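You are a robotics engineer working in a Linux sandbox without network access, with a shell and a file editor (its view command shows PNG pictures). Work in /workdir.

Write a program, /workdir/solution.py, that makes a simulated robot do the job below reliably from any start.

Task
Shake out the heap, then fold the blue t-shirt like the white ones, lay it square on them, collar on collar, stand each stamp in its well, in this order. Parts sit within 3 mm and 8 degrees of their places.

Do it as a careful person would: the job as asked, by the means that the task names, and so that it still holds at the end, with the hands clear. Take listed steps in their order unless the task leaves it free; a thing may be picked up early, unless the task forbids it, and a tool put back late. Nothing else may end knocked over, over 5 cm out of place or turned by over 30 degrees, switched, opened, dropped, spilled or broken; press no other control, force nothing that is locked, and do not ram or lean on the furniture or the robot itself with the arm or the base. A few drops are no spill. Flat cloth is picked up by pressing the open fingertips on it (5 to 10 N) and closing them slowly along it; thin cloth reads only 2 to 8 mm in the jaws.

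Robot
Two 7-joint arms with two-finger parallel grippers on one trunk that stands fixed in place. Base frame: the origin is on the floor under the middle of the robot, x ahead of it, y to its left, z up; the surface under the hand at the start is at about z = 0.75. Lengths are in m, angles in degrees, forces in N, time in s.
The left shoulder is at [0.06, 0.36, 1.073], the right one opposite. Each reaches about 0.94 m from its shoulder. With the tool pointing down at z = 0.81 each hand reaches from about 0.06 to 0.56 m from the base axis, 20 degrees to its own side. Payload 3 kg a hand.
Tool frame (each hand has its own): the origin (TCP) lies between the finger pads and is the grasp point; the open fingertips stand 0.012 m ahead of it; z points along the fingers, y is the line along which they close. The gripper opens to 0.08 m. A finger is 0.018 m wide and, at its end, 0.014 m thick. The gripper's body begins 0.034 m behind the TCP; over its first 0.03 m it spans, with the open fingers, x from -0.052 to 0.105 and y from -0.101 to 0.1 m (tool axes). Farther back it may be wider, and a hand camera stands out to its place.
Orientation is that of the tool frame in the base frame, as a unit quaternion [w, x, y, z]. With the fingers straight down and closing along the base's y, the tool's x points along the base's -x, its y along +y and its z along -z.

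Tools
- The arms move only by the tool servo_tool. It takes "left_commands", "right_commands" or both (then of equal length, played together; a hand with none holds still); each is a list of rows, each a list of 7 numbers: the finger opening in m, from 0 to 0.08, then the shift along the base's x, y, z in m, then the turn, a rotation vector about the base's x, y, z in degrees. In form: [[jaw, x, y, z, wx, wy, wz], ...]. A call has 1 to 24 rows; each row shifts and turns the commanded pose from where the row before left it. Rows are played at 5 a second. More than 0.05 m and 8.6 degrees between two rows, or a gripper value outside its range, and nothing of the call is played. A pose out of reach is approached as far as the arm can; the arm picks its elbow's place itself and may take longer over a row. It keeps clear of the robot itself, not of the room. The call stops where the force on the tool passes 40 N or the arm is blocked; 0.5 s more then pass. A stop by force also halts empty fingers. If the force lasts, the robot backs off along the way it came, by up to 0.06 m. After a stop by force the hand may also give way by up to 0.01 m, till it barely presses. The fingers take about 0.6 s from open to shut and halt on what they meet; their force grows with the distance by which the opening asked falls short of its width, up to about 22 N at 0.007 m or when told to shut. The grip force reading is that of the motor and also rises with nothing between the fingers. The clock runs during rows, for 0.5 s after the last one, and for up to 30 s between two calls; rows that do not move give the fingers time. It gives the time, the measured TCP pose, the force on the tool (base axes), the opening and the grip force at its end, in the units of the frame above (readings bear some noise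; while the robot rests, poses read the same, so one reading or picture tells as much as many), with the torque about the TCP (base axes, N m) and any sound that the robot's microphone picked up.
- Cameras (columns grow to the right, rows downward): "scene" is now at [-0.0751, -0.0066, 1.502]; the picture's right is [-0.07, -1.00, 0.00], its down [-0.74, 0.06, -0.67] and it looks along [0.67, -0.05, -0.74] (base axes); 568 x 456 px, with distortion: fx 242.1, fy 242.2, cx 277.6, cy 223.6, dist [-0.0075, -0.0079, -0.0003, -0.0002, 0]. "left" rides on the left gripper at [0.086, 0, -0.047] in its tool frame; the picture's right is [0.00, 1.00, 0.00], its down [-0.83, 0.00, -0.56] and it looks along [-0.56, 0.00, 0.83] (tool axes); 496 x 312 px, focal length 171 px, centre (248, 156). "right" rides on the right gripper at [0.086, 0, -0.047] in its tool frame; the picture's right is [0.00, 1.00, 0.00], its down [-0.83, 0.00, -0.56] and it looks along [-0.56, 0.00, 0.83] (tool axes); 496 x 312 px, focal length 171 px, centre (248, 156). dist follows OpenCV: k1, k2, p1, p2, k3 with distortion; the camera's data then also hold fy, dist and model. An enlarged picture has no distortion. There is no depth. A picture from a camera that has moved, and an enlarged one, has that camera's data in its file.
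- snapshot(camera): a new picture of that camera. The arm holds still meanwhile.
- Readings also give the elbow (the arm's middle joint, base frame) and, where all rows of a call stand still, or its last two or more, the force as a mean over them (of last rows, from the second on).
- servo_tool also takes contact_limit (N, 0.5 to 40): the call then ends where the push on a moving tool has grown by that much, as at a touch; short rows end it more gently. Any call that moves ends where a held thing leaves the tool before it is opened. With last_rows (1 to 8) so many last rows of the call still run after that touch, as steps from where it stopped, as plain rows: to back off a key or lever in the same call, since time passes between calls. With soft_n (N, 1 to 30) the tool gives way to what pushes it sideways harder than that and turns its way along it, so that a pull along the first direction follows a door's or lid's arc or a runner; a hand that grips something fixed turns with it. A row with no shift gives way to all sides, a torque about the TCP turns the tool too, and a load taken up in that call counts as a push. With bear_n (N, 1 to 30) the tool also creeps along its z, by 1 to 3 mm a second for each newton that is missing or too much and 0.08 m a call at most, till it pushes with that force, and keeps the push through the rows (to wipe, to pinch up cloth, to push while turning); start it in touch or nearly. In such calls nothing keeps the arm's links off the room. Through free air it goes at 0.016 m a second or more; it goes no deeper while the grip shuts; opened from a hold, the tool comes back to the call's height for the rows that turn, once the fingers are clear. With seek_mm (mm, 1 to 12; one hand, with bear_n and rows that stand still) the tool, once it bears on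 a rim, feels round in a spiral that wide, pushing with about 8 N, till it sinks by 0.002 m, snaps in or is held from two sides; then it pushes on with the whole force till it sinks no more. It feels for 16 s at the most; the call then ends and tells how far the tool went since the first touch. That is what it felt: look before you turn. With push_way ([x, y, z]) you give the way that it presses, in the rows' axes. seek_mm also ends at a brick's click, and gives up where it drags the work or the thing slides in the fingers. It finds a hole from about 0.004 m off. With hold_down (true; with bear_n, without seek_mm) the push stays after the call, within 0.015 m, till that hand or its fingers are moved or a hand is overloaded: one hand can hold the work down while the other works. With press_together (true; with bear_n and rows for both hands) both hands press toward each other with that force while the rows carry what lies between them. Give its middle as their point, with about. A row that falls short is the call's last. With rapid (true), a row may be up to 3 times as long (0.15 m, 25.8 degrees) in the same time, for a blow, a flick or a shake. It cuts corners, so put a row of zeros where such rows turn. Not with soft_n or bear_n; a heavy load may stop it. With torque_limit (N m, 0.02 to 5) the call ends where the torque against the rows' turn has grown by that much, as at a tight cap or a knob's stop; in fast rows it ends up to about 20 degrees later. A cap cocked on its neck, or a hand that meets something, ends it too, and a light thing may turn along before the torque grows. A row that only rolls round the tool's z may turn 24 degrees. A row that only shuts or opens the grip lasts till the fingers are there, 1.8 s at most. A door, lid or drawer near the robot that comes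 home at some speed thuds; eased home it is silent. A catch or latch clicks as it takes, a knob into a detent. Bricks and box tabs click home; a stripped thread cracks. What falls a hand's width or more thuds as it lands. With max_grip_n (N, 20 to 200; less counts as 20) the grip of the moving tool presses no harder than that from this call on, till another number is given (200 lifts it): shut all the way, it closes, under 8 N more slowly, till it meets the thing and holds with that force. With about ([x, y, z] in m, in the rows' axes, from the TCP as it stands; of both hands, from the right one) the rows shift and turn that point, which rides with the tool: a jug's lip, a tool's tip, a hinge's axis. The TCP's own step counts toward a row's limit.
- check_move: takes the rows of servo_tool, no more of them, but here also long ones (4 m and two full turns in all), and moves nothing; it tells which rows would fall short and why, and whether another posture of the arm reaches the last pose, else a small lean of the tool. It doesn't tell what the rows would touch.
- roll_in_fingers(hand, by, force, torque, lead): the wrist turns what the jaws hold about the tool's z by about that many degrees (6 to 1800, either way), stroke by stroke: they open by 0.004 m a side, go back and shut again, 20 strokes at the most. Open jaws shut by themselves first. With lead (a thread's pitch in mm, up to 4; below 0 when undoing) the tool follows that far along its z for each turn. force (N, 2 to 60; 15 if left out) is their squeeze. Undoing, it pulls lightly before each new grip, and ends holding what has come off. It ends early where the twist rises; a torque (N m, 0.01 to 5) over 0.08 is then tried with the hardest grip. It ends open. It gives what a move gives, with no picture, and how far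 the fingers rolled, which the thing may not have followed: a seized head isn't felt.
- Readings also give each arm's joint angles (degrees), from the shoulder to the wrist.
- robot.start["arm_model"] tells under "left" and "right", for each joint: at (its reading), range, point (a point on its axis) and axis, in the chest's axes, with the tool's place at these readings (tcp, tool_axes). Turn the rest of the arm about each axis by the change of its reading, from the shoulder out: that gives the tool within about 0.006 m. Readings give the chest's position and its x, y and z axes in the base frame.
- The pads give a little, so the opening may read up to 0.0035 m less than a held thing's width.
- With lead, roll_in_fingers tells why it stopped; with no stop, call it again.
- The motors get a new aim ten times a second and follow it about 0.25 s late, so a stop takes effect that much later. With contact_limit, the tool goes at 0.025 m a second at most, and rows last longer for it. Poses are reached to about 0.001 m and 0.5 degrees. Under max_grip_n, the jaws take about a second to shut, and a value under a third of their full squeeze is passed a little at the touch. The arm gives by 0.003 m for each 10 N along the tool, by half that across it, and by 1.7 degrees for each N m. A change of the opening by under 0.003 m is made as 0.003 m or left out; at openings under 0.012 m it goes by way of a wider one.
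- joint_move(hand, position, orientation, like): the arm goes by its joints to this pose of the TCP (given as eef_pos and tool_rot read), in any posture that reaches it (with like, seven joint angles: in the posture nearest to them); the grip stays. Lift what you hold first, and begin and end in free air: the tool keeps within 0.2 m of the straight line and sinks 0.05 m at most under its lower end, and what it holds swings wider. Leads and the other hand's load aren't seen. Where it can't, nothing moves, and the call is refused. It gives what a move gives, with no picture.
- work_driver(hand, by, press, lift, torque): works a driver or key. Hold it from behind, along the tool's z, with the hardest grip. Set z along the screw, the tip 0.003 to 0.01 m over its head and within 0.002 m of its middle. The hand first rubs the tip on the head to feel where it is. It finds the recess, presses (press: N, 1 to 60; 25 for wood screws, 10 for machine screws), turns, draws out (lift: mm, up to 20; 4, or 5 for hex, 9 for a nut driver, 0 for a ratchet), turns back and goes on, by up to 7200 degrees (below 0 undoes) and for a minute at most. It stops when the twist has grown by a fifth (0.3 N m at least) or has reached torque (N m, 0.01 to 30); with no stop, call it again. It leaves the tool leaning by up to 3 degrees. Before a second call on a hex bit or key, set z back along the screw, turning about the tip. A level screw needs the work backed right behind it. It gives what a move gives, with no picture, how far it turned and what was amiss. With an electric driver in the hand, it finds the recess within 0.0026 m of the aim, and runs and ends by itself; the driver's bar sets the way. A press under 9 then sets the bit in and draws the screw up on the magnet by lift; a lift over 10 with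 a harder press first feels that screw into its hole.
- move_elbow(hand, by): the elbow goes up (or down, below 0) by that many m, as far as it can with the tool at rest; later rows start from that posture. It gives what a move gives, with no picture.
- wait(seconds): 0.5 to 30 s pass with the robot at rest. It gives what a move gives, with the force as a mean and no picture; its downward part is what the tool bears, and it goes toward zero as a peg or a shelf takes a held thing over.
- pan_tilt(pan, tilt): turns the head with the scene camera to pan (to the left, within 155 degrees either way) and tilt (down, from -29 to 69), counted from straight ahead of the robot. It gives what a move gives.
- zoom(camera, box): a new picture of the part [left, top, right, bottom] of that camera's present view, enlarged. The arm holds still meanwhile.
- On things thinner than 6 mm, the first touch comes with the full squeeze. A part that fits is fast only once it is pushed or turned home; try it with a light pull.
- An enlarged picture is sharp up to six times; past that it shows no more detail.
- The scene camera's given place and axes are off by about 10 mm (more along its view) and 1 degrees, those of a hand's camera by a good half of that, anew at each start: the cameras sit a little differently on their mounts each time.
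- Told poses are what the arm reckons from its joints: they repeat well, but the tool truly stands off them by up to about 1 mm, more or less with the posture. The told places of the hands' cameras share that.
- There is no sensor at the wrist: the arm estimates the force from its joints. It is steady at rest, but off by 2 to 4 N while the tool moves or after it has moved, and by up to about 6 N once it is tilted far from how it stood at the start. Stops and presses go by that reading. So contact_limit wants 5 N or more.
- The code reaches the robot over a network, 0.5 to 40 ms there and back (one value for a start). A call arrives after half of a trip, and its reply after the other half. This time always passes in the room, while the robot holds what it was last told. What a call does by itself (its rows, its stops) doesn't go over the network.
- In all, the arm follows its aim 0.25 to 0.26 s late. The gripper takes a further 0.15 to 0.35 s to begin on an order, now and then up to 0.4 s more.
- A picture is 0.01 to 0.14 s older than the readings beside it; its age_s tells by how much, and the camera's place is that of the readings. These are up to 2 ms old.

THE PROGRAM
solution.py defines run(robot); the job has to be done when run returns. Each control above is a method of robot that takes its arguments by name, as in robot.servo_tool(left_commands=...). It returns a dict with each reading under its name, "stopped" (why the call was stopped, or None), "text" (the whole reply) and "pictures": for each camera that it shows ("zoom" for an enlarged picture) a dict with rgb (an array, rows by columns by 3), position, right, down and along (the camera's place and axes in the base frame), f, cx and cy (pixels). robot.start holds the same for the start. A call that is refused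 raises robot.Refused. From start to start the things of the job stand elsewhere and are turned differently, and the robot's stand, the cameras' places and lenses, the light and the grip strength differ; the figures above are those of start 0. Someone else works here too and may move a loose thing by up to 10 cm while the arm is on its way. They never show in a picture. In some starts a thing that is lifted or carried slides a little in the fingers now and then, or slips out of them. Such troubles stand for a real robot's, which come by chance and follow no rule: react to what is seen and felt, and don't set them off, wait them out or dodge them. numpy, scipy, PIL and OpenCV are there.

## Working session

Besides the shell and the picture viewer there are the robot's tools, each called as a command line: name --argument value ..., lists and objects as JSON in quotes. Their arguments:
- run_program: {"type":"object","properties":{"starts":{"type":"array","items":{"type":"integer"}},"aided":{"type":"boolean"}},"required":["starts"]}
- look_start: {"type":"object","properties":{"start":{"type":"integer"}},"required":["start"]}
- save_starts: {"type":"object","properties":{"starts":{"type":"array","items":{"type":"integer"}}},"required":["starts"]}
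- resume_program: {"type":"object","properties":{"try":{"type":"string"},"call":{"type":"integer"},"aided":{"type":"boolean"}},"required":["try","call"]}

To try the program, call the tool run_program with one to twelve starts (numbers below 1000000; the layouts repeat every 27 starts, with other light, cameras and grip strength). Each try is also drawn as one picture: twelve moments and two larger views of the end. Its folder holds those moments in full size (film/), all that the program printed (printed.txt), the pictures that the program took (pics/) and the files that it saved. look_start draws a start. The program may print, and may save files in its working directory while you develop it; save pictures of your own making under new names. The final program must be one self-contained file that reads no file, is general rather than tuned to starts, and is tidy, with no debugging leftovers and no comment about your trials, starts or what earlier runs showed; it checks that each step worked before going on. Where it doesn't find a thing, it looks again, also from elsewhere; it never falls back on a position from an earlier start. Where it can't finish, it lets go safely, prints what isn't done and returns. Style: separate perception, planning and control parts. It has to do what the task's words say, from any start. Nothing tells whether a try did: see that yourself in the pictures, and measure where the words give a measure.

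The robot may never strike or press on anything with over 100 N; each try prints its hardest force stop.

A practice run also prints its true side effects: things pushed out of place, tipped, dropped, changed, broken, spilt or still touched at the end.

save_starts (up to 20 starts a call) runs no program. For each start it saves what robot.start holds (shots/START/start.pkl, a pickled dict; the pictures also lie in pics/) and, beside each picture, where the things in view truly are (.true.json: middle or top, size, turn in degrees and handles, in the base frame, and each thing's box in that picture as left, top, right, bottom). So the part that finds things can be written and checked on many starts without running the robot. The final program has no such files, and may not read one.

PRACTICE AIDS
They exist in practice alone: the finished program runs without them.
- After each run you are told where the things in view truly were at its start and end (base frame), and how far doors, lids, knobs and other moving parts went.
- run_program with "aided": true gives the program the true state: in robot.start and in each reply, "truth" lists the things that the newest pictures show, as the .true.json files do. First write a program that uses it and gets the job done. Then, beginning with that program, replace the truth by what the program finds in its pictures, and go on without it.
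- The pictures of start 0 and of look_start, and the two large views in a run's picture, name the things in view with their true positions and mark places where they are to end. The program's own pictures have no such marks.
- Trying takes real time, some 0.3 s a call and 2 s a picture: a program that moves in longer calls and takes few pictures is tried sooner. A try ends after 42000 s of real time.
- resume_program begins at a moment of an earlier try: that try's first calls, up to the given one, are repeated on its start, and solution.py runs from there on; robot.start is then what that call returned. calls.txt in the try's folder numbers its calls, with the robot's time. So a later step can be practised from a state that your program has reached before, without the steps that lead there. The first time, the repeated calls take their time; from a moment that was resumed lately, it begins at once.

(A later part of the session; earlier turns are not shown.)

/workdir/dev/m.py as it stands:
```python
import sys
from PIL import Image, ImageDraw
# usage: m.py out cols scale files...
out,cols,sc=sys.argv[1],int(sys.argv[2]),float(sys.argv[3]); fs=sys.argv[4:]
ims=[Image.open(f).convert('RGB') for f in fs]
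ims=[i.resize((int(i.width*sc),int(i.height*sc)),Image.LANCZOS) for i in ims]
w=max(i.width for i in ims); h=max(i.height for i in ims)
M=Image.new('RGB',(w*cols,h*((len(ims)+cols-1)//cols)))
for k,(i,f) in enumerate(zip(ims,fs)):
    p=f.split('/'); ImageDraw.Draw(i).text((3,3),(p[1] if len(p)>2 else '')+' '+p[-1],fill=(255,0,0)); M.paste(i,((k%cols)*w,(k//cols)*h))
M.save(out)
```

run_program --starts '[14,9,2,15,16,21,0,17,22,7,10,23]' --aided true

```text
start 14: the program ran to its end; ended at 103 s after 80 calls; force stops 0; side effects: none; picture: runs/005_start14/film.png
truly, at the start (base frame, m): blue t-shirt middle [0.695, -0.238, 0.782], its own corners (two of the hem, then the upper outer ends) [[0.78, -0.224, 0.752], [0.704, -0.243, 0.751], [0.647, -0.14, 0.751], [0.752, -0.312, 0.751]], the middle of its top edge [0.605, -0.211, 0.752], 20% lying open; stamp holder middle [0.746, 0.126, 0.768], turned -90.0 degrees; round stamp middle [0.542, 0.042, 0.784], turned -37.0 degrees; square stamp middle [0.657, 0.196, 0.784], turned -7.0 degrees; triangular stamp middle [0.655, -0.026, 0.767], turned 10.0 degrees; hexagonal stamp middle [0.565, 0.21, 0.784], turned 27.0 degrees; oval stamp middle [0.479, 0.12, 0.761], turned 121.0 degrees; stamp board middle [0.676, 0.126, 0.754], turned -90.0 degrees; folded white t-shirt middle [0.714, -0.523, 0.781], turned -61.0 degrees; folded white t-shirt middle [0.716, -0.534, 0.76], turned -63.0 degrees
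truly, at the end (base frame, m): blue t-shirt middle [0.761, -0.204, 0.755], its own corners (two of the hem, then the upper outer ends) [[0.546, -0.358, 0.752], [0.575, -0.053, 0.752], [0.829, 0.026, 0.769], [0.827, -0.437, 0.762]], the middle of its top edge [0.765, -0.2, 0.756], 71% lying open; stamp holder middle [0.746, 0.126, 0.768], turned -90.0 degrees; round stamp middle [0.542, 0.042, 0.784], turned -37.0 degrees; square stamp middle [0.657, 0.196, 0.784], turned -7.0 degrees; triangular stamp middle [0.655, -0.026, 0.767], turned 10.0 degrees; hexagonal stamp middle [0.565, 0.21, 0.784], turned 27.0 degrees; oval stamp middle [0.479, 0.12, 0.761], turned 121.0 degrees; folded white t-shirt middle [0.725, -0.526, 0.781], turned -67.0 degrees

start 9: the program ran to its end; ended at 100 s after 80 calls; force stops 0; side effects: none; picture: runs/005_start9/film.png
truly, at the start (base frame, m): blue t-shirt middle [0.645, -0.288, 0.782], its own corners (two of the hem, then the upper outer ends) [[0.73, -0.273, 0.752], [0.654, -0.293, 0.751], [0.597, -0.19, 0.751], [0.702, -0.362, 0.751]], the middle of its top edge [0.556, -0.261, 0.752], 20% lying open; stamp holder middle [0.696, 0.076, 0.768], turned -90.0 degrees; round stamp middle [0.551, -0.078, 0.765], turned 3.0 degrees; square stamp middle [0.47, -0.13, 0.775], turned 107.0 degrees; triangular stamp middle [0.55, 0.075, 0.784], turned -80.0 degrees; hexagonal stamp middle [0.5, 0.015, 0.784], turned 89.0 degrees; oval stamp middle [0.572, 0.144, 0.784], turned 83.0 degrees; stamp board middle [0.626, 0.076, 0.754], turned -90.0 degrees; folded white t-shirt middle [0.613, -0.533, 0.781], turned -68.0 degrees; folded white t-shirt middle [0.615, -0.54, 0.76], turned -71.0 degrees
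truly, at the end (base frame, m): blue t-shirt middle [0.752, -0.229, 0.756], its own corners (two of the hem, then the upper outer ends) [[0.561, -0.409, 0.757], [0.569, -0.136, 0.763], [0.807, -0.009, 0.776], [0.837, -0.46, 0.752]], the middle of its top edge [0.754, -0.222, 0.756], 68% lying open; stamp holder middle [0.696, 0.076, 0.768], turned -90.0 degrees; round stamp middle [0.584, -0.091, 0.765], turned 142.0 degrees; square stamp middle [0.47, -0.13, 0.776], turned 107.0 degrees; triangular stamp middle [0.55, 0.075, 0.784], turned -80.0 degrees; hexagonal stamp middle [0.5, 0.015, 0.784], turned 89.0 degrees; oval stamp middle [0.572, 0.144, 0.784], turned 83.0 degrees; folded white t-shirt middle [0.613, -0.533, 0.781], turned -68.0 degrees; folded white t-shirt middle [0.615, -0.54, 0.76], turned -71.0 degrees

start 2: the program ran to its end; ended at 104 s after 80 calls; force stops 0; side effects: none; picture: runs/005_start2/film.png
truly, at the start (base frame, m): blue t-shirt middle [0.647, -0.22, 0.782], its own corners (two of the hem, then the upper outer ends) [[0.562, -0.235, 0.752], [0.638, -0.215, 0.751], [0.695, -0.318, 0.751], [0.59, -0.146, 0.751]], the middle of its top edge [0.736, -0.247, 0.752], 20% lying open; stamp holder middle [0.696, 0.126, 0.768], turned -90.0 degrees; round stamp middle [0.496, 0.032, 0.784], turned -129.0 degrees; square stamp middle [0.566, 0.2, 0.784], turned -50.0 degrees; triangular stamp middle [0.515, 0.124, 0.784], turned -115.0 degrees; hexagonal stamp middle [0.571, 0.042, 0.784], turned -41.0 degrees; oval stamp middle [0.476, 0.2, 0.784], turned -94.0 degrees; stamp board middle [0.626, 0.126, 0.754], turned -90.0 degrees
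truly, at the end (base frame, m): blue t-shirt middle [0.745, -0.18, 0.756], its own corners (two of the hem, then the upper outer ends) [[0.534, -0.048, 0.752], [0.557, -0.365, 0.76], [0.814, -0.401, 0.754], [0.82, 0.047, 0.788]], the middle of its top edge [0.753, -0.172, 0.756], 70% lying open; stamp holder middle [0.696, 0.126, 0.768], turned -90.0 degrees; round stamp middle [0.496, 0.032, 0.784], turned -129.0 degrees; square stamp middle [0.566, 0.2, 0.784], turned -50.0 degrees; triangular stamp middle [0.515, 0.124, 0.784], turned -115.0 degrees; hexagonal stamp middle [0.571, 0.042, 0.784], turned -41.0 degrees; oval stamp middle [0.476, 0.2, 0.784], turned -94.0 degrees; folded white t-shirt middle [0.598, -0.579, 0.781], turned -99.0 degrees; folded white t-shirt middle [0.595, -0.593, 0.76], turned -101.0 degrees

start 15: the program ran to its end; ended at 106 s after 80 calls; force stops 0; side effects: none; picture: runs/005_start15/film.png
truly, at the start (base frame, m): blue t-shirt middle [0.547, -0.12, 0.782], its own corners (two of the hem, then the upper outer ends) [[0.462, -0.135, 0.752], [0.538, -0.115, 0.751], [0.595, -0.218, 0.751], [0.49, -0.046, 0.751]], the middle of its top edge [0.636, -0.147, 0.752], 20% lying open; stamp holder middle [0.596, 0.226, 0.768], turned -90.0 degrees; round stamp middle [0.408, 0.164, 0.784], turned -90.0 degrees; square stamp middle [0.492, 0.298, 0.784], turned 147.0 degrees; triangular stamp middle [0.415, 0.224, 0.784], turned -115.0 degrees; hexagonal stamp middle [0.46, 0.137, 0.784], turned -173.0 degrees; oval stamp middle [0.481, 0.203, 0.784], turned -92.0 degrees; stamp board middle [0.526, 0.226, 0.754], turned -90.0 degrees; folded white t-shirt middle [0.571, -0.413, 0.781], turned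 -112.0 degrees; folded white t-shirt middle [0.565, -0.416, 0.76], turned -115.0 degrees
truly, at the end (base frame, m): blue t-shirt middle [0.635, -0.109, 0.756], its own corners (two of the hem, then the upper outer ends) [[0.437, 0.052, 0.752], [0.426, -0.269, 0.757], [0.706, -0.343, 0.773], [0.712, 0.123, 0.776]], the middle of its top edge [0.653, -0.109, 0.756], 75% lying open; stamp holder middle [0.596, 0.226, 0.768], turned -90.0 degrees; round stamp middle [0.408, 0.164, 0.784], turned -90.0 degrees; square stamp middle [0.492, 0.298, 0.784], turned 147.0 degrees; triangular stamp middle [0.415, 0.224, 0.784], turned -115.0 degrees; hexagonal stamp middle [0.46, 0.137, 0.784], turned -173.0 degrees; oval stamp middle [0.481, 0.203, 0.784], turned -92.0 degrees; stamp board middle [0.526, 0.226, 0.754], turned -90.0 degrees; folded white t-shirt middle [0.571, -0.413, 0.781], turned -112.0 degrees; folded white t-shirt middle [0.565, -0.416, 0.76], turned -115.0 degrees

start 16: the program ran to its end; ended at 100 s after 80 calls; force stops 0; side effects: none; picture: runs/005_start16/film.png
truly, at the start (base frame, m): blue t-shirt middle [0.695, -0.088, 0.782], its own corners (two of the hem, then the upper outer ends) [[0.78, -0.073, 0.752], [0.704, -0.093, 0.751], [0.647, 0.01, 0.751], [0.752, -0.162, 0.751]], the middle of its top edge [0.606, -0.061, 0.752], 20% lying open; stamp holder middle [0.659, 0.39, 0.766], turned 90.0 degrees; round stamp middle [0.538, 0.184, 0.784], turned 92.0 degrees; square stamp middle [0.609, 0.272, 0.784], turned 3.0 degrees; triangular stamp middle [0.502, 0.306, 0.775], turned 88.0 degrees; hexagonal stamp middle [0.56, 0.367, 0.784], turned 76.0 degrees; oval stamp middle [0.671, 0.149, 0.762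], turned -121.0 degrees; stamp board middle [0.676, 0.276, 0.754], turned -90.0 degrees
truly, at the end (base frame, m): blue t-shirt middle [0.664, -0.317, 0.768], its own corners (two of the hem, then the upper outer ends) [[0.772, -0.333, 0.764], [0.667, -0.265, 0.752], [0.431, -0.291, 0.719], [0.836, -0.329, 0.768]], the middle of its top edge [0.6, -0.27, 0.752], 29% lying open; stamp holder middle [0.659, 0.39, 0.766], turned 90.0 degrees; round stamp middle [0.538, 0.184, 0.784], turned 92.0 degrees; square stamp middle [0.609, 0.272, 0.784], turned 3.0 degrees; triangular stamp middle [0.502, 0.306, 0.775], turned 88.0 degrees; hexagonal stamp middle [0.56, 0.367, 0.784], turned 76.0 degrees; oval stamp middle [0.671, 0.149, 0.762], turned -121.0 degrees; stamp board middle [0.676, 0.276, 0.754], turned -90.0 degrees; folded white t-shirt middle [0.682, -0.457, 0.781], turned -65.0 degrees; folded white t-shirt middle [0.682, -0.468, 0.76], turned -64.0 degrees

start 21: the program ran to its end; ended at 93 s after 80 calls; force stops 1, the hardest at 40 N; side effects: none; picture: runs/005_start21/film.png
truly, at the start (base frame, m): blue t-shirt middle [0.495, -0.238, 0.782], its own corners (two of the hem, then the upper outer ends) [[0.58, -0.223, 0.752], [0.504, -0.243, 0.751], [0.447, -0.14, 0.751], [0.552, -0.312, 0.751]], the middle of its top edge [0.406, -0.211, 0.752], 20% lying open; stamp holder middle [0.546, 0.126, 0.768], turned -90.0 degrees; round stamp middle [0.336, 0.01, 0.779], turned 37.0 degrees; square stamp middle [0.432, 0.192, 0.784], turned 88.0 degrees; triangular stamp middle [0.347, 0.086, 0.784], turned 8.0 degrees; hexagonal stamp middle [0.413, 0.014, 0.78], turned 141.0 degrees; oval stamp middle [0.411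, 0.118, 0.784], turned 151.0 degrees; stamp board middle [0.476, 0.126, 0.754], turned -90.0 degrees; folded white t-shirt middle [0.472, -0.611, 0.781], turned -71.0 degrees; folded white t-shirt middle [0.475, -0.616, 0.76], turned -74.0 degrees
truly, at the end (base frame, m): blue t-shirt middle [0.419, -0.46, 0.768], its own corners (two of the hem, then the upper outer ends) [[0.326, -0.507, 0.782], [0.301, -0.532, 0.751], [0.479, -0.436, 0.751], [0.665, -0.483, 0.754]], the middle of its top edge [0.415, -0.475, 0.766], 31% lying open; stamp holder middle [0.546, 0.126, 0.768], turned -90.0 degrees; round stamp middle [0.336, 0.01, 0.779], turned 37.0 degrees; square stamp middle [0.432, 0.192, 0.784], turned 88.0 degrees; triangular stamp middle [0.347, 0.086, 0.784], turned 8.0 degrees; hexagonal stamp middle [0.413, 0.014, 0.78], turned 141.0 degrees; oval stamp middle [0.411, 0.118, 0.784], turned 151.0 degrees; folded white t-shirt middle [0.472, -0.611, 0.781], turned -71.0 degrees; folded white t-shirt middle [0.475, -0.616, 0.76], turned -74.0 degrees; stamp board middle [0.476, 0.126, 0.754], turned -90.0 degrees

start 0: the program ran to its end; ended at 77 s after 75 calls; force stops 1, the hardest at 47 N; side effects: none; picture: runs/005_start0/film.png
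truly, at the start (base frame, m): blue t-shirt middle [0.595, -0.238, 0.782], its own corners (two of the hem, then the upper outer ends) [[0.68, -0.224, 0.752], [0.604, -0.243, 0.751], [0.547, -0.14, 0.751], [0.652, -0.312, 0.751]], the middle of its top edge [0.505, -0.211, 0.752], 20% lying open; stamp holder middle [0.646, 0.126, 0.768], turned -90.0 degrees; round stamp middle [0.434, 0.042, 0.784], turned -55.0 degrees; square stamp middle [0.528, 0.112, 0.784], turned 146.0 degrees; triangular stamp middle [0.465, 0.124, 0.784], turned -115.0 degrees; hexagonal stamp middle [0.544, -0.021, 0.764], turned -147.0 degrees; oval stamp middle [0.44, 0.236, 0.775], turned 153.0 degrees; stamp board middle [0.576, 0.126, 0.754], turned -90.0 degrees; folded white t-shirt middle [0.588, -0.493, 0.781], turned -83.0 degrees; folded white t-shirt middle [0.59, -0.497, 0.76], turned -85.0 degrees
truly, at the end (base frame, m): blue t-shirt middle [0.632, -0.207, 0.765], its own corners (two of the hem, then the upper outer ends) [[0.42, -0.311, 0.76], [0.494, -0.088, 0.758], [0.784, -0.118, 0.762], [0.774, -0.268, 0.759]], the middle of its top edge [0.622, -0.239, 0.811], 45% lying open; stamp holder middle [0.646, 0.126, 0.768], turned -90.0 degrees; round stamp middle [0.434, 0.042, 0.784], turned -55.0 degrees; square stamp middle [0.528, 0.112, 0.784], turned 146.0 degrees; triangular stamp middle [0.465, 0.124, 0.784], turned -115.0 degrees; hexagonal stamp middle [0.544, -0.021, 0.764], turned -147.0 degrees; oval stamp middle [0.44, 0.236, 0.775], turned 153.0 degrees; folded white t-shirt middle [0.588, -0.493, 0.781], turned -83.0 degrees; folded white t-shirt middle [0.59, -0.497, 0.76], turned -85.0 degrees; stamp board middle [0.576, 0.126, 0.754], turned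 -90.0 degrees

start 17: the program ran to its end; ended at 83 s after 75 calls; force stops 0; side effects: none; picture: runs/005_start17/film.png
truly, at the start (base frame, m): blue t-shirt middle [0.545, -0.238, 0.782], its own corners (two of the hem, then the upper outer ends) [[0.63, -0.223, 0.752], [0.554, -0.243, 0.751], [0.497, -0.14, 0.751], [0.602, -0.312, 0.751]], the middle of its top edge [0.456, -0.211, 0.752], 20% lying open; stamp holder middle [0.596, 0.126, 0.768], turned -90.0 degrees; round stamp middle [0.474, 0.217, 0.784], turned 178.0 degrees; square stamp middle [0.527, -0.025, 0.763], turned -163.0 degrees; triangular stamp middle [0.375, 0.131, 0.784], turned -135.0 degrees; hexagonal stamp middle [0.398, 0.283, 0.764], turned -154.0 degrees; oval stamp middle [0.412, -0.008, 0.762], turned 134.0 degrees; stamp board middle [0.526, 0.126, 0.754], turned -90.0 degrees; folded white t-shirt middle [0.531, -0.509, 0.781], turned -69.0 degrees; folded white t-shirt middle [0.533, -0.516, 0.76], turned -71.0 degrees
truly, at the end (base frame, m): blue t-shirt middle [0.566, -0.201, 0.762], its own corners (two of the hem, then the upper outer ends) [[0.364, -0.336, 0.752], [0.435, -0.03, 0.758], [0.724, -0.123, 0.765], [0.717, -0.296, 0.76]], the middle of its top edge [0.537, -0.191, 0.758], 53% lying open; stamp holder middle [0.596, 0.126, 0.768], turned -90.0 degrees; round stamp middle [0.474, 0.217, 0.784], turned 178.0 degrees; square stamp middle [0.527, -0.025, 0.763], turned -163.0 degrees; triangular stamp middle [0.375, 0.131, 0.784], turned -135.0 degrees; hexagonal stamp middle [0.398, 0.283, 0.764], turned -154.0 degrees; oval stamp middle [0.412, -0.008, 0.762], turned 134.0 degrees; stamp board middle [0.526, 0.126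, 0.754], turned -90.0 degrees; folded white t-shirt middle [0.531, -0.509, 0.781], turned -69.0 degrees; folded white t-shirt middle [0.533, -0.516, 0.76], turned -71.0 degrees

start 22: the program ran to its end; ended at 75 s after 75 calls; force stops 2, the hardest at 59 N; side effects: none; picture: runs/005_start22/film.png
truly, at the start (base frame, m): blue t-shirt middle [0.595, -0.188, 0.782], its own corners (two of the hem, then the upper outer ends) [[0.68, -0.173, 0.752], [0.604, -0.193, 0.751], [0.547, -0.09, 0.751], [0.652, -0.262, 0.751]], the middle of its top edge [0.506, -0.161, 0.752], 20% lying open; stamp holder middle [0.646, 0.176, 0.768], turned -90.0 degrees; round stamp middle [0.466, 0.162, 0.784], turned -59.0 degrees; square stamp middle [0.534, 0.208, 0.784], turned -70.0 degrees; triangular stamp middle [0.529, 0.063, 0.78], turned -175.0 degrees; hexagonal stamp middle [0.532, 0.14, 0.784], turned -75.0 degrees; oval stamp middle [0.464, 0.24, 0.784], turned -30.0 degrees; stamp board middle [0.576, 0.176, 0.754], turned -90.0 degrees; folded white t-shirt middle [0.566, -0.503, 0.781], turned -81.0 degrees; folded white t-shirt middle [0.568, -0.505, 0.76], turned -83.0 degrees
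truly, at the end (base frame, m): blue t-shirt middle [0.467, -0.162, 0.761], its own corners (two of the hem, then the upper outer ends) [[0.353, -0.266, 0.653], [0.395, -0.076, 0.752], [0.493, -0.063, 0.769], [0.522, -0.259, 0.776]], the middle of its top edge [0.453, -0.177, 0.759], 32% lying open; stamp holder middle [0.646, 0.176, 0.768], turned -90.0 degrees; round stamp middle [0.466, 0.162, 0.784], turned -59.0 degrees; square stamp middle [0.534, 0.208, 0.784], turned -70.0 degrees; triangular stamp middle [0.529, 0.063, 0.78], turned -175.0 degrees; hexagonal stamp middle [0.532, 0.14, 0.784], turned -75.0 degrees; oval stamp middle [0.464, 0.24, 0.784], turned -30.0 degrees; folded white t-shirt middle [0.566, -0.503, 0.781], turned -81.0 degrees; folded white t-shirt middle [0.568, -0.505, 0.76], turned -83.0 degrees; stamp board middle [0.576, 0.176, 0.754], turned -90.0 degrees

start 7: the program ran to its end; ended at 83 s after 75 calls; force stops 0; side effects: none; picture: runs/005_start7/film.png
truly, at the start (base frame, m): blue t-shirt middle [0.595, -0.238, 0.782], its own corners (two of the hem, then the upper outer ends) [[0.68, -0.223, 0.752], [0.604, -0.243, 0.751], [0.547, -0.14, 0.751], [0.652, -0.312, 0.751]], the middle of its top edge [0.506, -0.211, 0.752], 20% lying open; stamp holder middle [0.646, 0.126, 0.768], turned -90.0 degrees; round stamp middle [0.427, 0.048, 0.784], turned -133.0 degrees; square stamp middle [0.53, 0.213, 0.784], turned 34.0 degrees; triangular stamp middle [0.521, 0.143, 0.784], turned 62.0 degrees; hexagonal stamp middle [0.508, -0.021, 0.764], turned -36.0 degrees; oval stamp middle [0.48, 0.283, 0.762], turned 173.0 degrees; stamp board middle [0.576, 0.126, 0.754], turned -90.0 degrees
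truly, at the end (base frame, m): blue t-shirt middle [0.617, -0.208, 0.759], its own corners (two of the hem, then the upper outer ends) [[0.392, -0.332, 0.764], [0.406, -0.102, 0.752], [0.701, -0.103, 0.751], [0.702, -0.345, 0.756]], the middle of its top edge [0.784, -0.184, 0.754], 75% lying open; stamp holder middle [0.646, 0.126, 0.768], turned -90.0 degrees; round stamp middle [0.427, 0.048, 0.784], turned -133.0 degrees; square stamp middle [0.53, 0.213, 0.784], turned 34.0 degrees; triangular stamp middle [0.521, 0.143, 0.784], turned 62.0 degrees; hexagonal stamp middle [0.508, -0.021, 0.764], turned -36.0 degrees; oval stamp middle [0.48, 0.283, 0.762], turned 173.0 degrees; folded white t-shirt middle [0.572, -0.588, 0.781], turned -57.0 degrees; folded white t-shirt middle [0.574, -0.599, 0.76], turned -60.0 degrees; stamp board middle [0.576, 0.126, 0.754], turned -90.0 degrees

start 10: the program ran to its end; ended at 84 s after 75 calls; force stops 0; side effects: none; picture: runs/005_start10/film.png
truly, at the start (base frame, m): blue t-shirt middle [0.645, -0.138, 0.782], its own corners (two of the hem, then the upper outer ends) [[0.73, -0.124, 0.752], [0.654, -0.143, 0.751], [0.597, -0.04, 0.751], [0.702, -0.212, 0.751]], the middle of its top edge [0.556, -0.111, 0.752], 20% lying open; stamp holder middle [0.696, 0.226, 0.768], turned -90.0 degrees; round stamp middle [0.481, 0.073, 0.765], turned 177.0 degrees; square stamp middle [0.45, 0.24, 0.779], turned 170.0 degrees; triangular stamp middle [0.515, 0.224, 0.784], turned -115.0 degrees; hexagonal stamp middle [0.607, 0.157, 0.784], turned 75.0 degrees; oval stamp middle [0.595, 0.287, 0.784], turned -170.0 degrees; stamp board middle [0.626, 0.226, 0.754], turned -90.0 degrees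; folded white t-shirt middle [0.627, -0.434, 0.781], turned -80.0 degrees; folded white t-shirt middle [0.629, -0.436, 0.76], turned -83.0 degrees
truly, at the end (base frame, m): blue t-shirt middle [0.66, -0.11, 0.76], its own corners (two of the hem, then the upper outer ends) [[0.445, -0.26, 0.752], [0.445, 0.004, 0.752], [0.776, 0.086, 0.763], [0.773, -0.304, 0.755]], the middle of its top edge [0.729, -0.102, 0.764], 71% lying open; stamp holder middle [0.696, 0.226, 0.768], turned -90.0 degrees; round stamp middle [0.51, 0.063, 0.765], turned -59.0 degrees; square stamp middle [0.45, 0.24, 0.779], turned 170.0 degrees; triangular stamp middle [0.515, 0.224, 0.784], turned -115.0 degrees; hexagonal stamp middle [0.607, 0.159, 0.784], turned 74.0 degrees; oval stamp middle [0.595, 0.287, 0.784], turned -170.0 degrees; folded white t-shirt middle [0.627, -0.434, 0.781], turned -80.0 degrees; stamp board middle [0.626, 0.226, 0.754], turned -90.0 degrees; folded white t-shirt middle [0.629, -0.436, 0.76], turned -83.0 degrees

start 23: the program ran to its end; ended at 79 s after 75 calls; force stops 1, the hardest at 57 N; side effects: printed tee on the floor; picture: runs/005_start23/film.png
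truly, at the start (base frame, m): blue t-shirt middle [0.595, -0.188, 0.782], its own corners (two of the hem, then the upper outer ends) [[0.68, -0.174, 0.752], [0.604, -0.193, 0.751], [0.547, -0.09, 0.751], [0.652, -0.262, 0.751]], the middle of its top edge [0.505, -0.161, 0.752], 20% lying open; stamp holder middle [0.646, 0.176, 0.768], turned -90.0 degrees; round stamp middle [0.45, 0.061, 0.779], turned -121.0 degrees; square stamp middle [0.426, 0.25, 0.784], turned 63.0 degrees; triangular stamp middle [0.514, 0.194, 0.784], turned 22.0 degrees; hexagonal stamp middle [0.552, 0.103, 0.784], turned -29.0 degrees; oval stamp middle [0.459, 0.325, 0.762], turned -150.0 degrees; stamp board middle [0.576, 0.176, 0.754], turned -90.0 degrees
truly, at the end (base frame, m): blue t-shirt middle [0.3, -0.15, 0.022], its own corners (two of the hem, then the upper outer ends) [[0.376, -0.071, 0.009], [0.408, -0.301, 0.011], [0.358, -0.098, 0.002], [0.158, -0.12, 0.048]], the middle of its top edge [0.267, -0.188, 0.01], 24% lying open; stamp holder middle [0.646, 0.176, 0.768], turned -90.0 degrees; round stamp middle [0.45, 0.061, 0.779], turned -121.0 degrees; square stamp middle [0.426, 0.25, 0.784], turned 63.0 degrees; triangular stamp middle [0.514, 0.194, 0.784], turned 22.0 degrees; hexagonal stamp middle [0.552, 0.103, 0.784], turned -29.0 degrees; oval stamp middle [0.459, 0.325, 0.762], turned -150.0 degrees; folded white t-shirt middle [0.56, -0.537, 0.781], turned -96.0 degrees; folded white t-shirt middle [0.558, -0.551, 0.76], turned -99.0 degrees; stamp board middle [0.576, 0.176, 0.754], turned -90.0 degrees
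```

```bash
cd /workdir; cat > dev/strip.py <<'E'
import sys,glob,re
from PIL import Image, ImageDraw
# usage: strip.py out width regex run_dirs...   one row per run
out,w,pat=sys.argv[1],int(sys.argv[2]),re.compile(sys.argv[3]); rows=[[f for f in sorted(glob.glob(d+'/p[0-9]*.png')) if pat.search(f.split('/')[-1])] for d in sys.argv[4:]]
h=max(int(w*Image.open(f).height/Image.open(f).width) for r in rows for f in r); M=Image.new('RGB',(w*max(map(len,rows)),h*len(rows)))
for j,r in enumerate(rows):
    for i,f in enumerate(r):
        im=Image.open(f).convert('RGB'); im=im.resize((w,int(w*im.height/im.width)),Image.LANCZOS); p=f.split('/')
        ImageDraw.Draw(im).text((2,2),p[-2].split('start')[-1]+' '+p[-1][1:-4],fill=(255,0,0)); M.paste(im,(i*w,j*h))
M.save(out)
E
python3 dev/strip.py v/a.png 200 'hang|lay|taut|diag|flat|top1z' runs/005_start{14,9,2,15,16,21}; grep -v truth runs/005_start14/log.txt | sed 's/q=[^|]*//g' | cut -c1-220; grep -H '!!' runs/005_start*/log.txt | cut -c10-230
```

```text
start 14
[view] t=2.0 real=9 l [0.6179, 0.1279, 0.9697] w=0.0799 F=[-0.3, -1.5, -1.8] | r [0.6762, -0.5213, 0.9965] w=0.0799 F=[0.3, -0.3, -0.2] 
[view] t=4.9 real=21 l [0.6558, 0.1343, 0.9717] w=0.0799 F=[-0.6, 0.2, 0.1] | r [0.7139, -0.5305, 0.9982] w=0.0799 F=[0.3, 1.4, 0.3] 
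[view] t=7.1 real=33 l [0.6413, 0.1261, 0.9716] w=0.0799 F=[1.7, -0.4, 0.2] | r [0.6992, -0.523, 0.9977] w=0.0799 F=[2.5, 0.5, 0.3] 
[top] t=18.7 real=266 l [0.4202, 0.3603, 1.0798] w=0.0799 F=[-0.2, -0.2, -1.6] | r [0.6953, -0.2374, 0.9207] w=0.0036 F=[0.2, 0.2, -0.4] 
[hang] t=20.9 real=322 l [0.4202, 0.3598, 1.08] w=0.0799 F=[0.1, -0.2, -1.0] | r [0.5854, -0.2052, 1.1302] w=0.0036 F=[0.7, -0.2, 0.5] 
[laid] t=24.2 real=435 l [0.4201, 0.3598, 1.0801] w=0.0799 F=[-0.8, -0.8, -0.2] | r [0.9048, -0.2044, 0.786] w=0.0036 F=[0.2, -0.2, -0.5] 
[released] t=26.2 real=487 l [0.4203, 0.3597, 1.08] w=0.0799 F=[-0.8, -0.4, -0.3] | r [0.905, -0.2047, 0.9305] w=0.0398 F=[1.1, -0.6, -1.1] 
[pinched] t=38.6 real=776 l [0.4199, 0.3602, 1.0798] w=0.0799 F=[-0.2, -0.9, -2.0] | r [0.6421, -0.2375, 0.8423] w=0.0035 F=[0.3, 0.1, 0.6] 
[hang] t=41.5 real=887 l [0.4197, 0.3598, 1.0799] w=0.0799 F=[-0.1, -1.1, -0.3] | r [0.8306, -0.2348, 1.3401] w=0.0035 F=[1.7, -1.8, 0.7] 
[laid] t=44.4 real=1035 l [0.4193, 0.3599, 1.0799] w=0.0799 F=[0.0, 1.6, 0.4] | r [0.5248, -0.2049, 0.7856] w=0.0034 F=[0.2, 0.3, 0.2] 
[released] t=46.5 real=1097 l [0.4196, 0.3599, 1.0799] w=0.0799 F=[0.7, -0.6, 0.3] | r [0.5257, -0.2046, 0.931] w=0.0405 F=[-0.9, 0.6, -0.7] 
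corners 2 0
[pinched] t=60.5 real=2059 l [0.5186, -0.2022, 0.8429] w=0.0041 F=[-0.7, -1.2, 0.0] | r [0.9275, -0.2355, 0.844] w=0.0034 F=[1.3, 0.1, 0.4] 
[spread] t=62.9 real=2338 l [0.5854, 0.0052, 1.2499] w=0.0041 F=[0.1, -1.1, -1.1] | r [0.5853, -0.4152, 1.2511] w=0.0034 F=[1.0, 0.0, -0.1] 
   !! left stopped in row 7 (left hand): the force on the tool changed by as much as was asked; the commanded pose now lies on the row's line, as far along as the tool got err 0.014 0.3 ["stopped in row 7 (left hand): th
   !! right stopped in row 7 (left hand): the force on the tool changed by as much as was asked; the commanded pose now lies on the row's line, as far along as the tool got err 0.013 0.3 ["stopped in row 7 (left hand): t
[taut] t=66.2 real=2510 l [0.5847, 0.0611, 1.2499] w=0.0041 F=[-2.3, -3.7, -0.4] | r [0.5858, -0.472, 1.2505] w=0.0036 F=[1.1, 3.8, 0.0] 
[shaken] t=68.7 real=2596 l [0.5832, 0.0546, 1.2504] w=0.0041 F=[-1.5, -4.1, -1.8] | r [0.5843, -0.4641, 1.252] w=0.0035 F=[0.8, 2.0, -1.1] 
[pairlaid] t=71.9 real=2830 l [0.8282, 0.0523, 0.8019] w=0.0041 F=[-2.9, -2.6, -0.5] | r [0.8298, -0.4623, 0.805] w=0.0034 F=[0.1, 2.1, 6.9] 
[released] t=74.5 real=3004 l [0.83, 0.0556, 0.8] w=0.0039 F=[0.2, -0.6, 0.5] | r [0.8286, -0.4651, 0.9302] w=0.0405 F=[0.0, -1.1, 0.4] 
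[pinched] t=83.4 real=3257 l [0.8299, 0.0556, 0.8002] w=0.0039 F=[-0.4, 0.6, -0.5] | r [0.6024, -0.2815, 0.8414] w=0.0036 F=[0.6, 0.8, 0.3] 
[spread] t=85.6 real=3312 l [0.5848, 0.0058, 1.2508] w=0.0039 F=[-2.0, 1.4, -0.5] | r [0.5835, -0.4157, 1.2507] w=0.0036 F=[0.7, 0.3, -0.1] 
   !! left stopped in row 2 (left hand): the force on the tool changed by as much as was asked; the commanded pose now lies on the row's line, as far along as the tool got err 0.057 0.3 ["stopped in row 2 (left hand): th
   !! right stopped in row 2 (left hand): the force on the tool changed by as much as was asked; the commanded pose now lies on the row's line, as far along as the tool got err 0.058 0.3 ["stopped in row 2 (left hand): t
[taut] t=87.0 real=3342 l [0.585, 0.0182, 1.2501] w=0.0039 F=[-1.5, -1.0, -0.1] | r [0.5841, -0.4272, 1.2507] w=0.0036 F=[1.0, -0.1, -0.3] 
[shaken] t=90.3 real=3407 l [0.585, 0.0101, 1.2503] w=0.0039 F=[-1.1, -0.4, -1.4] | r [0.5853, -0.4201, 1.2509] w=0.0036 F=[0.7, -0.4, -2.0] 
[pairlaid] t=94.2 real=3485 l [0.83, 0.0102, 0.7998] w=0.0039 F=[-0.6, 0.2, 0.0] | r [0.8304, -0.4202, 0.7995] w=0.0036 F=[-1.2, 0.6, -0.4] 
[released] t=96.9 real=3519 l [0.83, 0.0105, 0.9299] w=0.0399 F=[-2.7, -0.9, 1.0] | r [0.8306, -0.421, 0.9292] w=0.0396 F=[-0.4, 0.0, -0.3] 
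start0/log.txt:   !! left None err 0.302 17.3 []
start0/log.txt:   !! right None err 0.447 42.4 []
start0/log.txt:   !! left stopped in row 6 (right hand): the force on the tool passed its limit at 47 N (the readings are from after the stop); the commanded pose is now the measured one err 0.076 0.2 ['stops so far: 1, t
start0/log.txt:   !! right stopped in row 6 (right hand): the force on the tool passed its limit at 47 N (the readings are from after the stop); the commanded pose is now the measured one err 0.076 0.4 ['stops so far: 1, 
start10/log.txt:   !! left stopped in row 2 (right hand): the force on the tool changed by as much as was asked; the commanded pose now lies on the row's line, as far along as the tool got err 0.065 0.6 ["stopped in row 2
start10/log.txt:   !! right stopped in row 2 (right hand): the force on the tool changed by as much as was asked; the commanded pose now lies on the row's line, as far along as the tool got err 0.068 0.5 ["stopped in row 
start14/log.txt:   !! left stopped in row 7 (left hand): the force on the tool changed by as much as was asked; the commanded pose now lies on the row's line, as far along as the tool got err 0.014 0.3 ["stopped in row 7 
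start14/log.txt:   !! right stopped in row 7 (left hand): the force on the tool changed by as much as was asked; the commanded pose now lies on the row's line, as far along as the tool got err 0.013 0.3 ["stopped in row 7
start14/log.txt:   !! left stopped in row 2 (left hand): the force on the tool changed by as much as was asked; the commanded pose now lies on the row's line, as far along as the tool got err 0.057 0.3 ["stopped in row 2 
start14/log.txt:   !! right stopped in row 2 (left hand): the force on the tool changed by as much as was asked; the commanded pose now lies on the row's line, as far along as the tool got err 0.058 0.3 ["stopped in row 2
start15/log.txt:   !! left stopped in row 5 (left hand): the force on the tool changed by as much as was asked; the commanded pose now lies on the row's line, as far along as the tool got err 0.032 0.2 ["stopped in row 5 
start15/log.txt:   !! right stopped in row 5 (left hand): the force on the tool changed by as much as was asked; the commanded pose now lies on the row's line, as far along as the tool got err 0.032 0.2 ["stopped in row 5
start15/log.txt:   !! left stopped in row 4 (left hand): the force on the tool changed by as much as was asked; the commanded pose now lies on the row's line, as far along as the tool got err 0.042 0.6 ["stopped in row 4 
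start15/log.txt:   !! right stopped in row 4 (left hand): the force on the tool changed by as much as was asked; the commanded pose now lies on the row's line, as far along as the tool got err 0.041 0.4 ["stopped in row 4
start16/log.txt:   !! right None err 0.015 0.6 []
start16/log.txt:   !! left None err 0.053 4.2 []
start16/log.txt:   !! right None err 0.065 5.4 []
start16/log.txt:   !! left None err 0.057 3.2 []
start16/log.txt:   !! right None err 0.089 4.9 []
start17/log.txt:   !! left None err 0.261 19.3 []
start17/log.txt:   !! right None err 0.357 35.2 []
start17/log.txt:   !! left None err 0.021 0.4 []
start17/log.txt:   !! right None err 0.015 0.1 []
start17/log.txt:   !! left None err 0.292 30.1 []
start17/log.txt:   !! right None err 0.318 9.1 []
start17/log.txt:   !! left None err 0.251 25.8 []
start17/log.txt:   !! right None err 0.317 8.7 []
start17/log.txt:   !! left None err 0.504 50.1 []
start17/log.txt:   !! right None err 0.507 45.5 []
start17/log.txt:   !! right None err 0.018 0.6 []
start17/log.txt:   !! left None err 0.19 19.0 []
start17/log.txt:   !! right None err 0.214 22.7 []
start17/log.txt:   !! right None err 0.048 3.1 []
start17/log.txt:   !! right None err 0.339 38.4 []
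start2/log.txt:   !! left stopped in row 7 (right hand): the force on the tool changed by as much as was asked; the commanded pose now lies on the row's line, as far along as the tool got err 0.019 0.2 ["stopped in row 7 
start2/log.txt:   !! right stopped in row 7 (right hand): the force on the tool changed by as much as was asked; the commanded pose now lies on the row's line, as far along as the tool got err 0.017 0.3 ["stopped in row 7
start2/log.txt:   !! left stopped in row 4 (left hand): the force on the tool changed by as much as was asked; the commanded pose now lies on the row's line, as far along as the tool got err 0.038 0.3 ["stopped in row 4 (
start2/log.txt:   !! right stopped in row 4 (left hand): the force on the tool changed by as much as was asked; the commanded pose now lies on the row's line, as far along as the tool got err 0.04 0.3 ["stopped in row 4 (
start21/log.txt:   !! left stopped in row 7 (right hand): the force on the tool passed its limit at 40 N (the readings are from after the stop); the commanded pose is now the measured one err 0.076 0.5 ['stops so far: 1, 
start21/log.txt:   !! right stopped in row 7 (right hand): the force on the tool passed its limit at 40 N (the readings are from after the stop); the commanded pose is now the measured one err 0.078 0.4 ['stops so far: 1,
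start22/log.txt:   !! left None err 0.314 20.8 []
start22/log.txt:   !! right None err 0.441 42.2 []
start22/log.txt:   !! left stopped in row 10 (left hand): the force on the tool passed its limit at 59 N (the readings are from after the stop) (hand on the other arm); the commanded pose is now the measured one err 0.01 
start22/log.txt:   !! right stopped in row 10 (left hand): the force on the tool passed its limit at 59 N (the readings are from after the stop) (hand on the other arm); the commanded pose is now the measured one err 0.01
start22/log.txt:   !! left stopped in row 10 (right hand): the force on the tool passed its limit at 44 N (the readings are from after the stop) (hand on the other arm); the commanded pose is now the measured one err 0.29
start22/log.txt:   !! right stopped in row 10 (right hand): the force on the tool passed its limit at 44 N (the readings are from after the stop) (hand on the other arm); the commanded pose is now the measured one err 0.2
start22/log.txt:   !! left None err 0.099 9.4 ['stops so far: 2, the hardest at 59 N']
start22/log.txt:   !! right None err 0.086 11.4 ['stops so far: 2, the hardest at 59 N']
start22/log.txt:   !! left None err 0.09 6.7 ['stops so far: 2, the hardest at 59 N']
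start22/log.txt:   !! right None err 0.125 11.3 ['stops so far: 2, the hardest at 59 N']
start23/log.txt:   !! left None err 0.315 19.0 []
start23/log.txt:   !! right None err 0.458 44.1 []
start23/log.txt:   !! left None err 0.141 15.0 []
start23/log.txt:   !! right None err 0.217 20.5 []
start23/log.txt:   !! left stopped in row 6 (left hand): the force on the tool passed its limit at 57 N (the readings are from after the stop) (hand on the other arm); the commanded pose is now the measured one err 0.53 3
start23/log.txt:   !! right stopped in row 6 (left hand): the force on the tool passed its limit at 57 N (the readings are from after the stop) (hand on the other arm); the commanded pose is now the measured one err 0.489
start7/log.txt:   !! left None err 0.293 17.5 []
start7/log.txt:   !! right None err 0.454 43.1 []
start9/log.txt:   !! left stopped in row 5 (right hand): the force on the tool changed by as much as was asked; the commanded pose now lies on the row's line, as far along as the tool got err 0.033 0.3 ["stopped in row 5 
start9/log.txt:   !! right stopped in row 5 (right hand): the force on the tool changed by as much as was asked; the commanded pose now lies on the row's line, as far along as the tool got err 0.031 0.2 ["stopped in row 5
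start9/log.txt:   !! left stopped in row 4 (left hand): the force on the tool changed by as much as was asked; the commanded pose now lies on the row's line, as far along as the tool got err 0.048 0.1 ["stopped in row 4 (
start9/log.txt:   !! right stopped in row 4 (left hand): the force on the tool changed by as much as was asked; the commanded pose now lies on the row's line, as far along as the tool got err 0.047 0.3 ["stopped in row 4 
```

View /workdir/v/a.png

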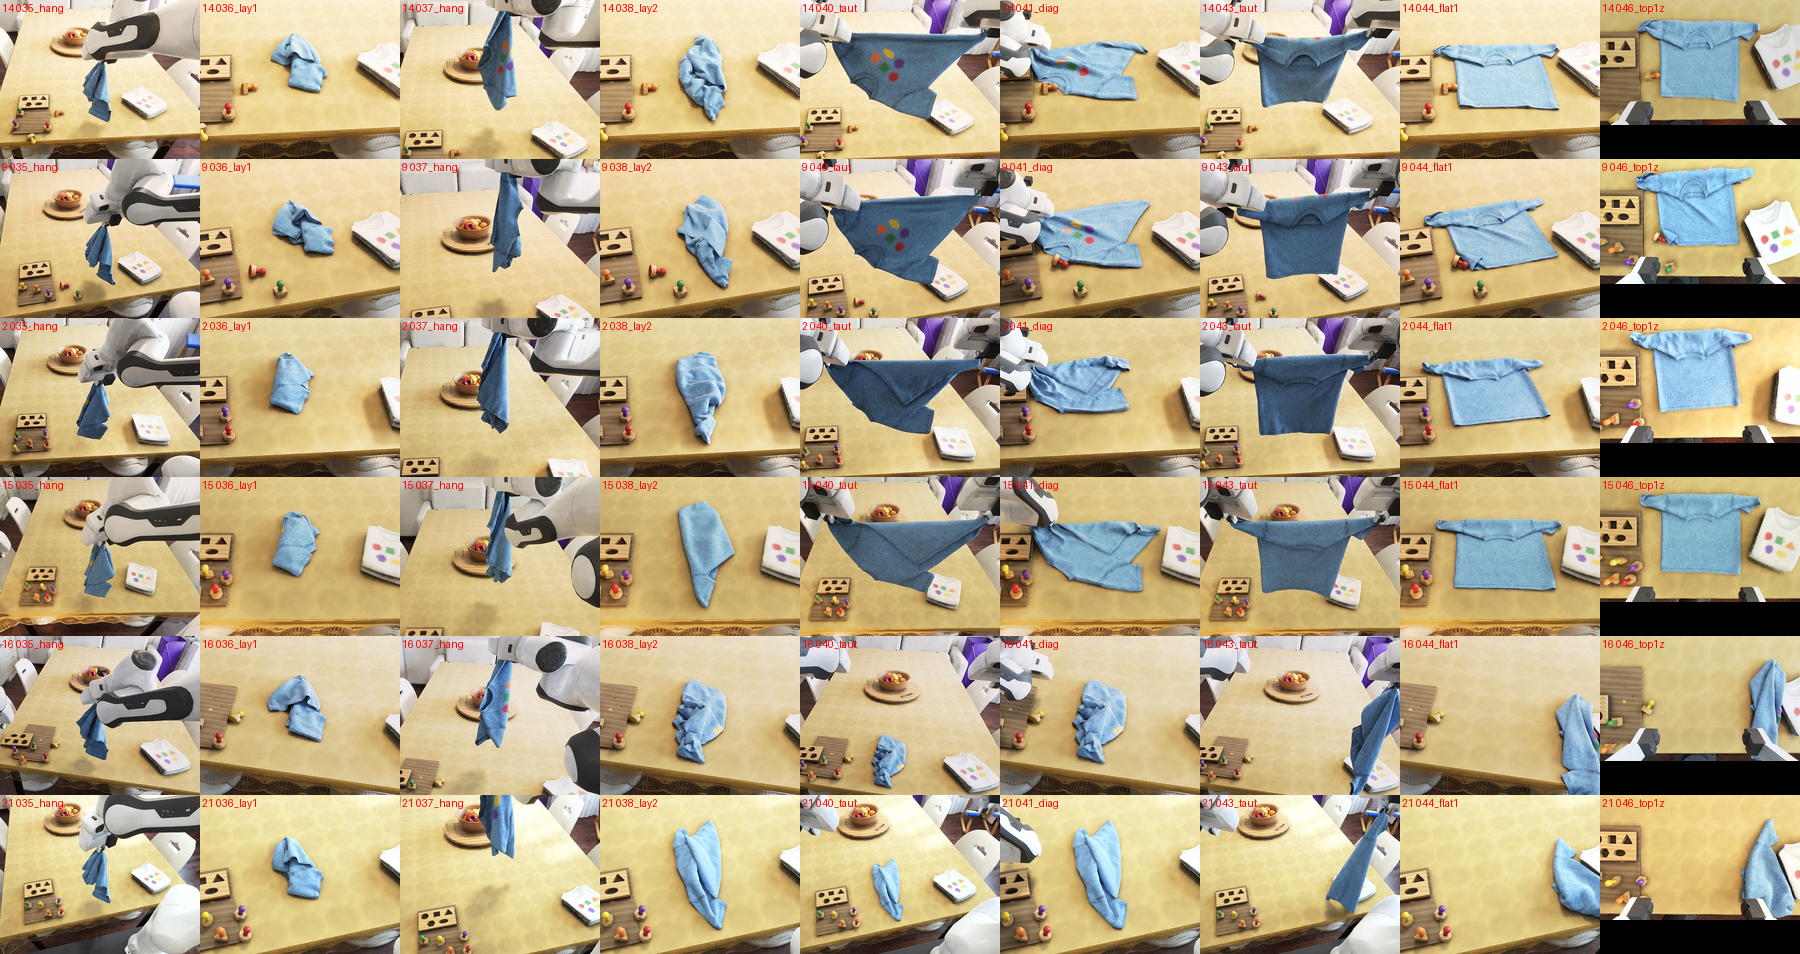

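```bash
cd /workdir; python3 dev/strip.py v/a.png 200 'hang|lay|taut|spread|flat|top2z' runs/005_start{0,17,22,7,10,23}; python3 dev/m.py v/b.png 3 1.1 runs/005_start14/p04{0,2}*.png runs/005_start15/p042*.png runs/005_start{14,15}/p046*.png runs/005_start7/p*top2z.png; for s in 0 16 21; do echo == $s; grep -v truth runs/005_start$s/log.txt | sed 's/F=\[[^]]*\]//g' | grep -A4 corners | cut -c1-230; done; grep -v truth runs/005_start7/log.txt | sed 's/F=\[[^]]*\]//g' | tail -7 | cut -c1-230
```

```text
== 0
corners 2 3
[pinched] t=32.9 real=920 l [0.4341, -0.2064, 0.8422] w=0.0053  q=[46, 36, 10, 109, -18, 21, -162] | r [0.8243, -0.1867, 0.8438] w=0.0032  q=[5, 50, 8, 88, -24, 16, -157]
   !! left None err 0.302 17.3 []
   !! right None err 0.447 42.4 []
[spread] t=35.4 real=1085 l [0.424, -0.2076, 1.0442] w=0.0053  q=[47, 12, 9, 121, -19, 12, -160] | r [0.8388, -0.1863, 1.1017] w=0.0032  q=[-40, 53, 70, 91, -104, 32, -115]
== 16
corners 2 0
   !! left None err 0.053 4.2 []
   !! right None err 0.065 5.4 []
   !! left None err 0.057 3.2 []
   !! right None err 0.089 4.9 []
== 21
corners 2 0
   !! left stopped in row 7 (right hand): the force on the tool passed its limit at 40 N (the readings are from after the stop); the commanded pose is now the measured one err 0.076 0.5 ['stops so far: 1, the hardest at 40 N', 'st
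   !! right stopped in row 7 (right hand): the force on the tool passed its limit at 40 N (the readings are from after the stop); the commanded pose is now the measured one err 0.078 0.4 ['stops so far: 1, the hardest at 40 N', 's
[pinched] t=46.7 real=974 l [0.3294, -0.2086, 0.7663] w=0.0354  q=[65, 40, 0, 114, -3, 17, -172] | r [0.8031, -0.3176, 0.765] w=0.034  q=[11, 54, -8, 93, 13, 12, -183]
[spread] t=49.4 real=1024 l [0.3847, 0.0049, 1.2501] w=0.0  q=[61, -30, -11, 131, -11, 52, -168] | r [0.3846, -0.4152, 1.2498] w=0.0  q=[27, -51, -22, 134, -20, 87, -154]
[pairlaid] t=49.0 real=2332 l [0.7526, -0.1519, 0.7945] w=0.0034  q=[31, 71, 8, 58, -20, 18, -164] | r [0.7595, -0.2637, 0.8051] w=0.0028  q=[-38, 62, 52, 96, -74, 40, -133]
[released] t=50.7 real=2423 l [0.7532, -0.1519, 0.923] w=0.0403  q=[29, 56, 11, 67, -20, 25, -164] | r [0.7592, -0.2639, 0.9334] w=0.0398  q=[-44, 52, 63, 100, -63, 48, -138]
[pinched] t=66.1 real=2672 l [0.4512, -0.1456, 0.8433] w=0.0025  q=[38, 31, 12, 118, -22, 18, -158] | r [0.4363, -0.3241, 0.8445] w=0.0031  q=[-90, 28, 79, 158, -90, 23, -110]
[spread] t=68.1 real=2844 l [0.5305, -0.0829, 1.252] w=0.0025  q=[24, -7, 18, 123, -11, 8, -165] | r [0.5327, -0.3293, 1.2533] w=0.0031  q=[-112, 48, 136, 127, -47, 71, -141]
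[shaken] t=70.7 real=2947 l [0.5322, -0.0845, 1.2519] w=0.0025  q=[22, -7, 20, 123, -11, 7, -166] | r [0.5331, -0.3254, 1.2532] w=0.0031  q=[-111, 48, 136, 127, -47, 71, -141]
[pairlaid] t=74.8 real=3055 l [0.4142, -0.0863, 0.7841] w=0.0025  q=[37, 32, 9, 128, -43, 6, -140] | r [0.4152, -0.3247, 0.7831] w=0.0031  q=[-75, 37, 63, 154, -79, 33, -120]
[released] t=77.4 real=3097 l [0.4137, -0.0823, 0.9302] w=0.0406  q=[17, 12, 33, 134, -19, 22, -160] | r [0.4155, -0.3281, 0.9315] w=0.04  q=[-113, 43, 111, 159, -53, 54, -137]
```

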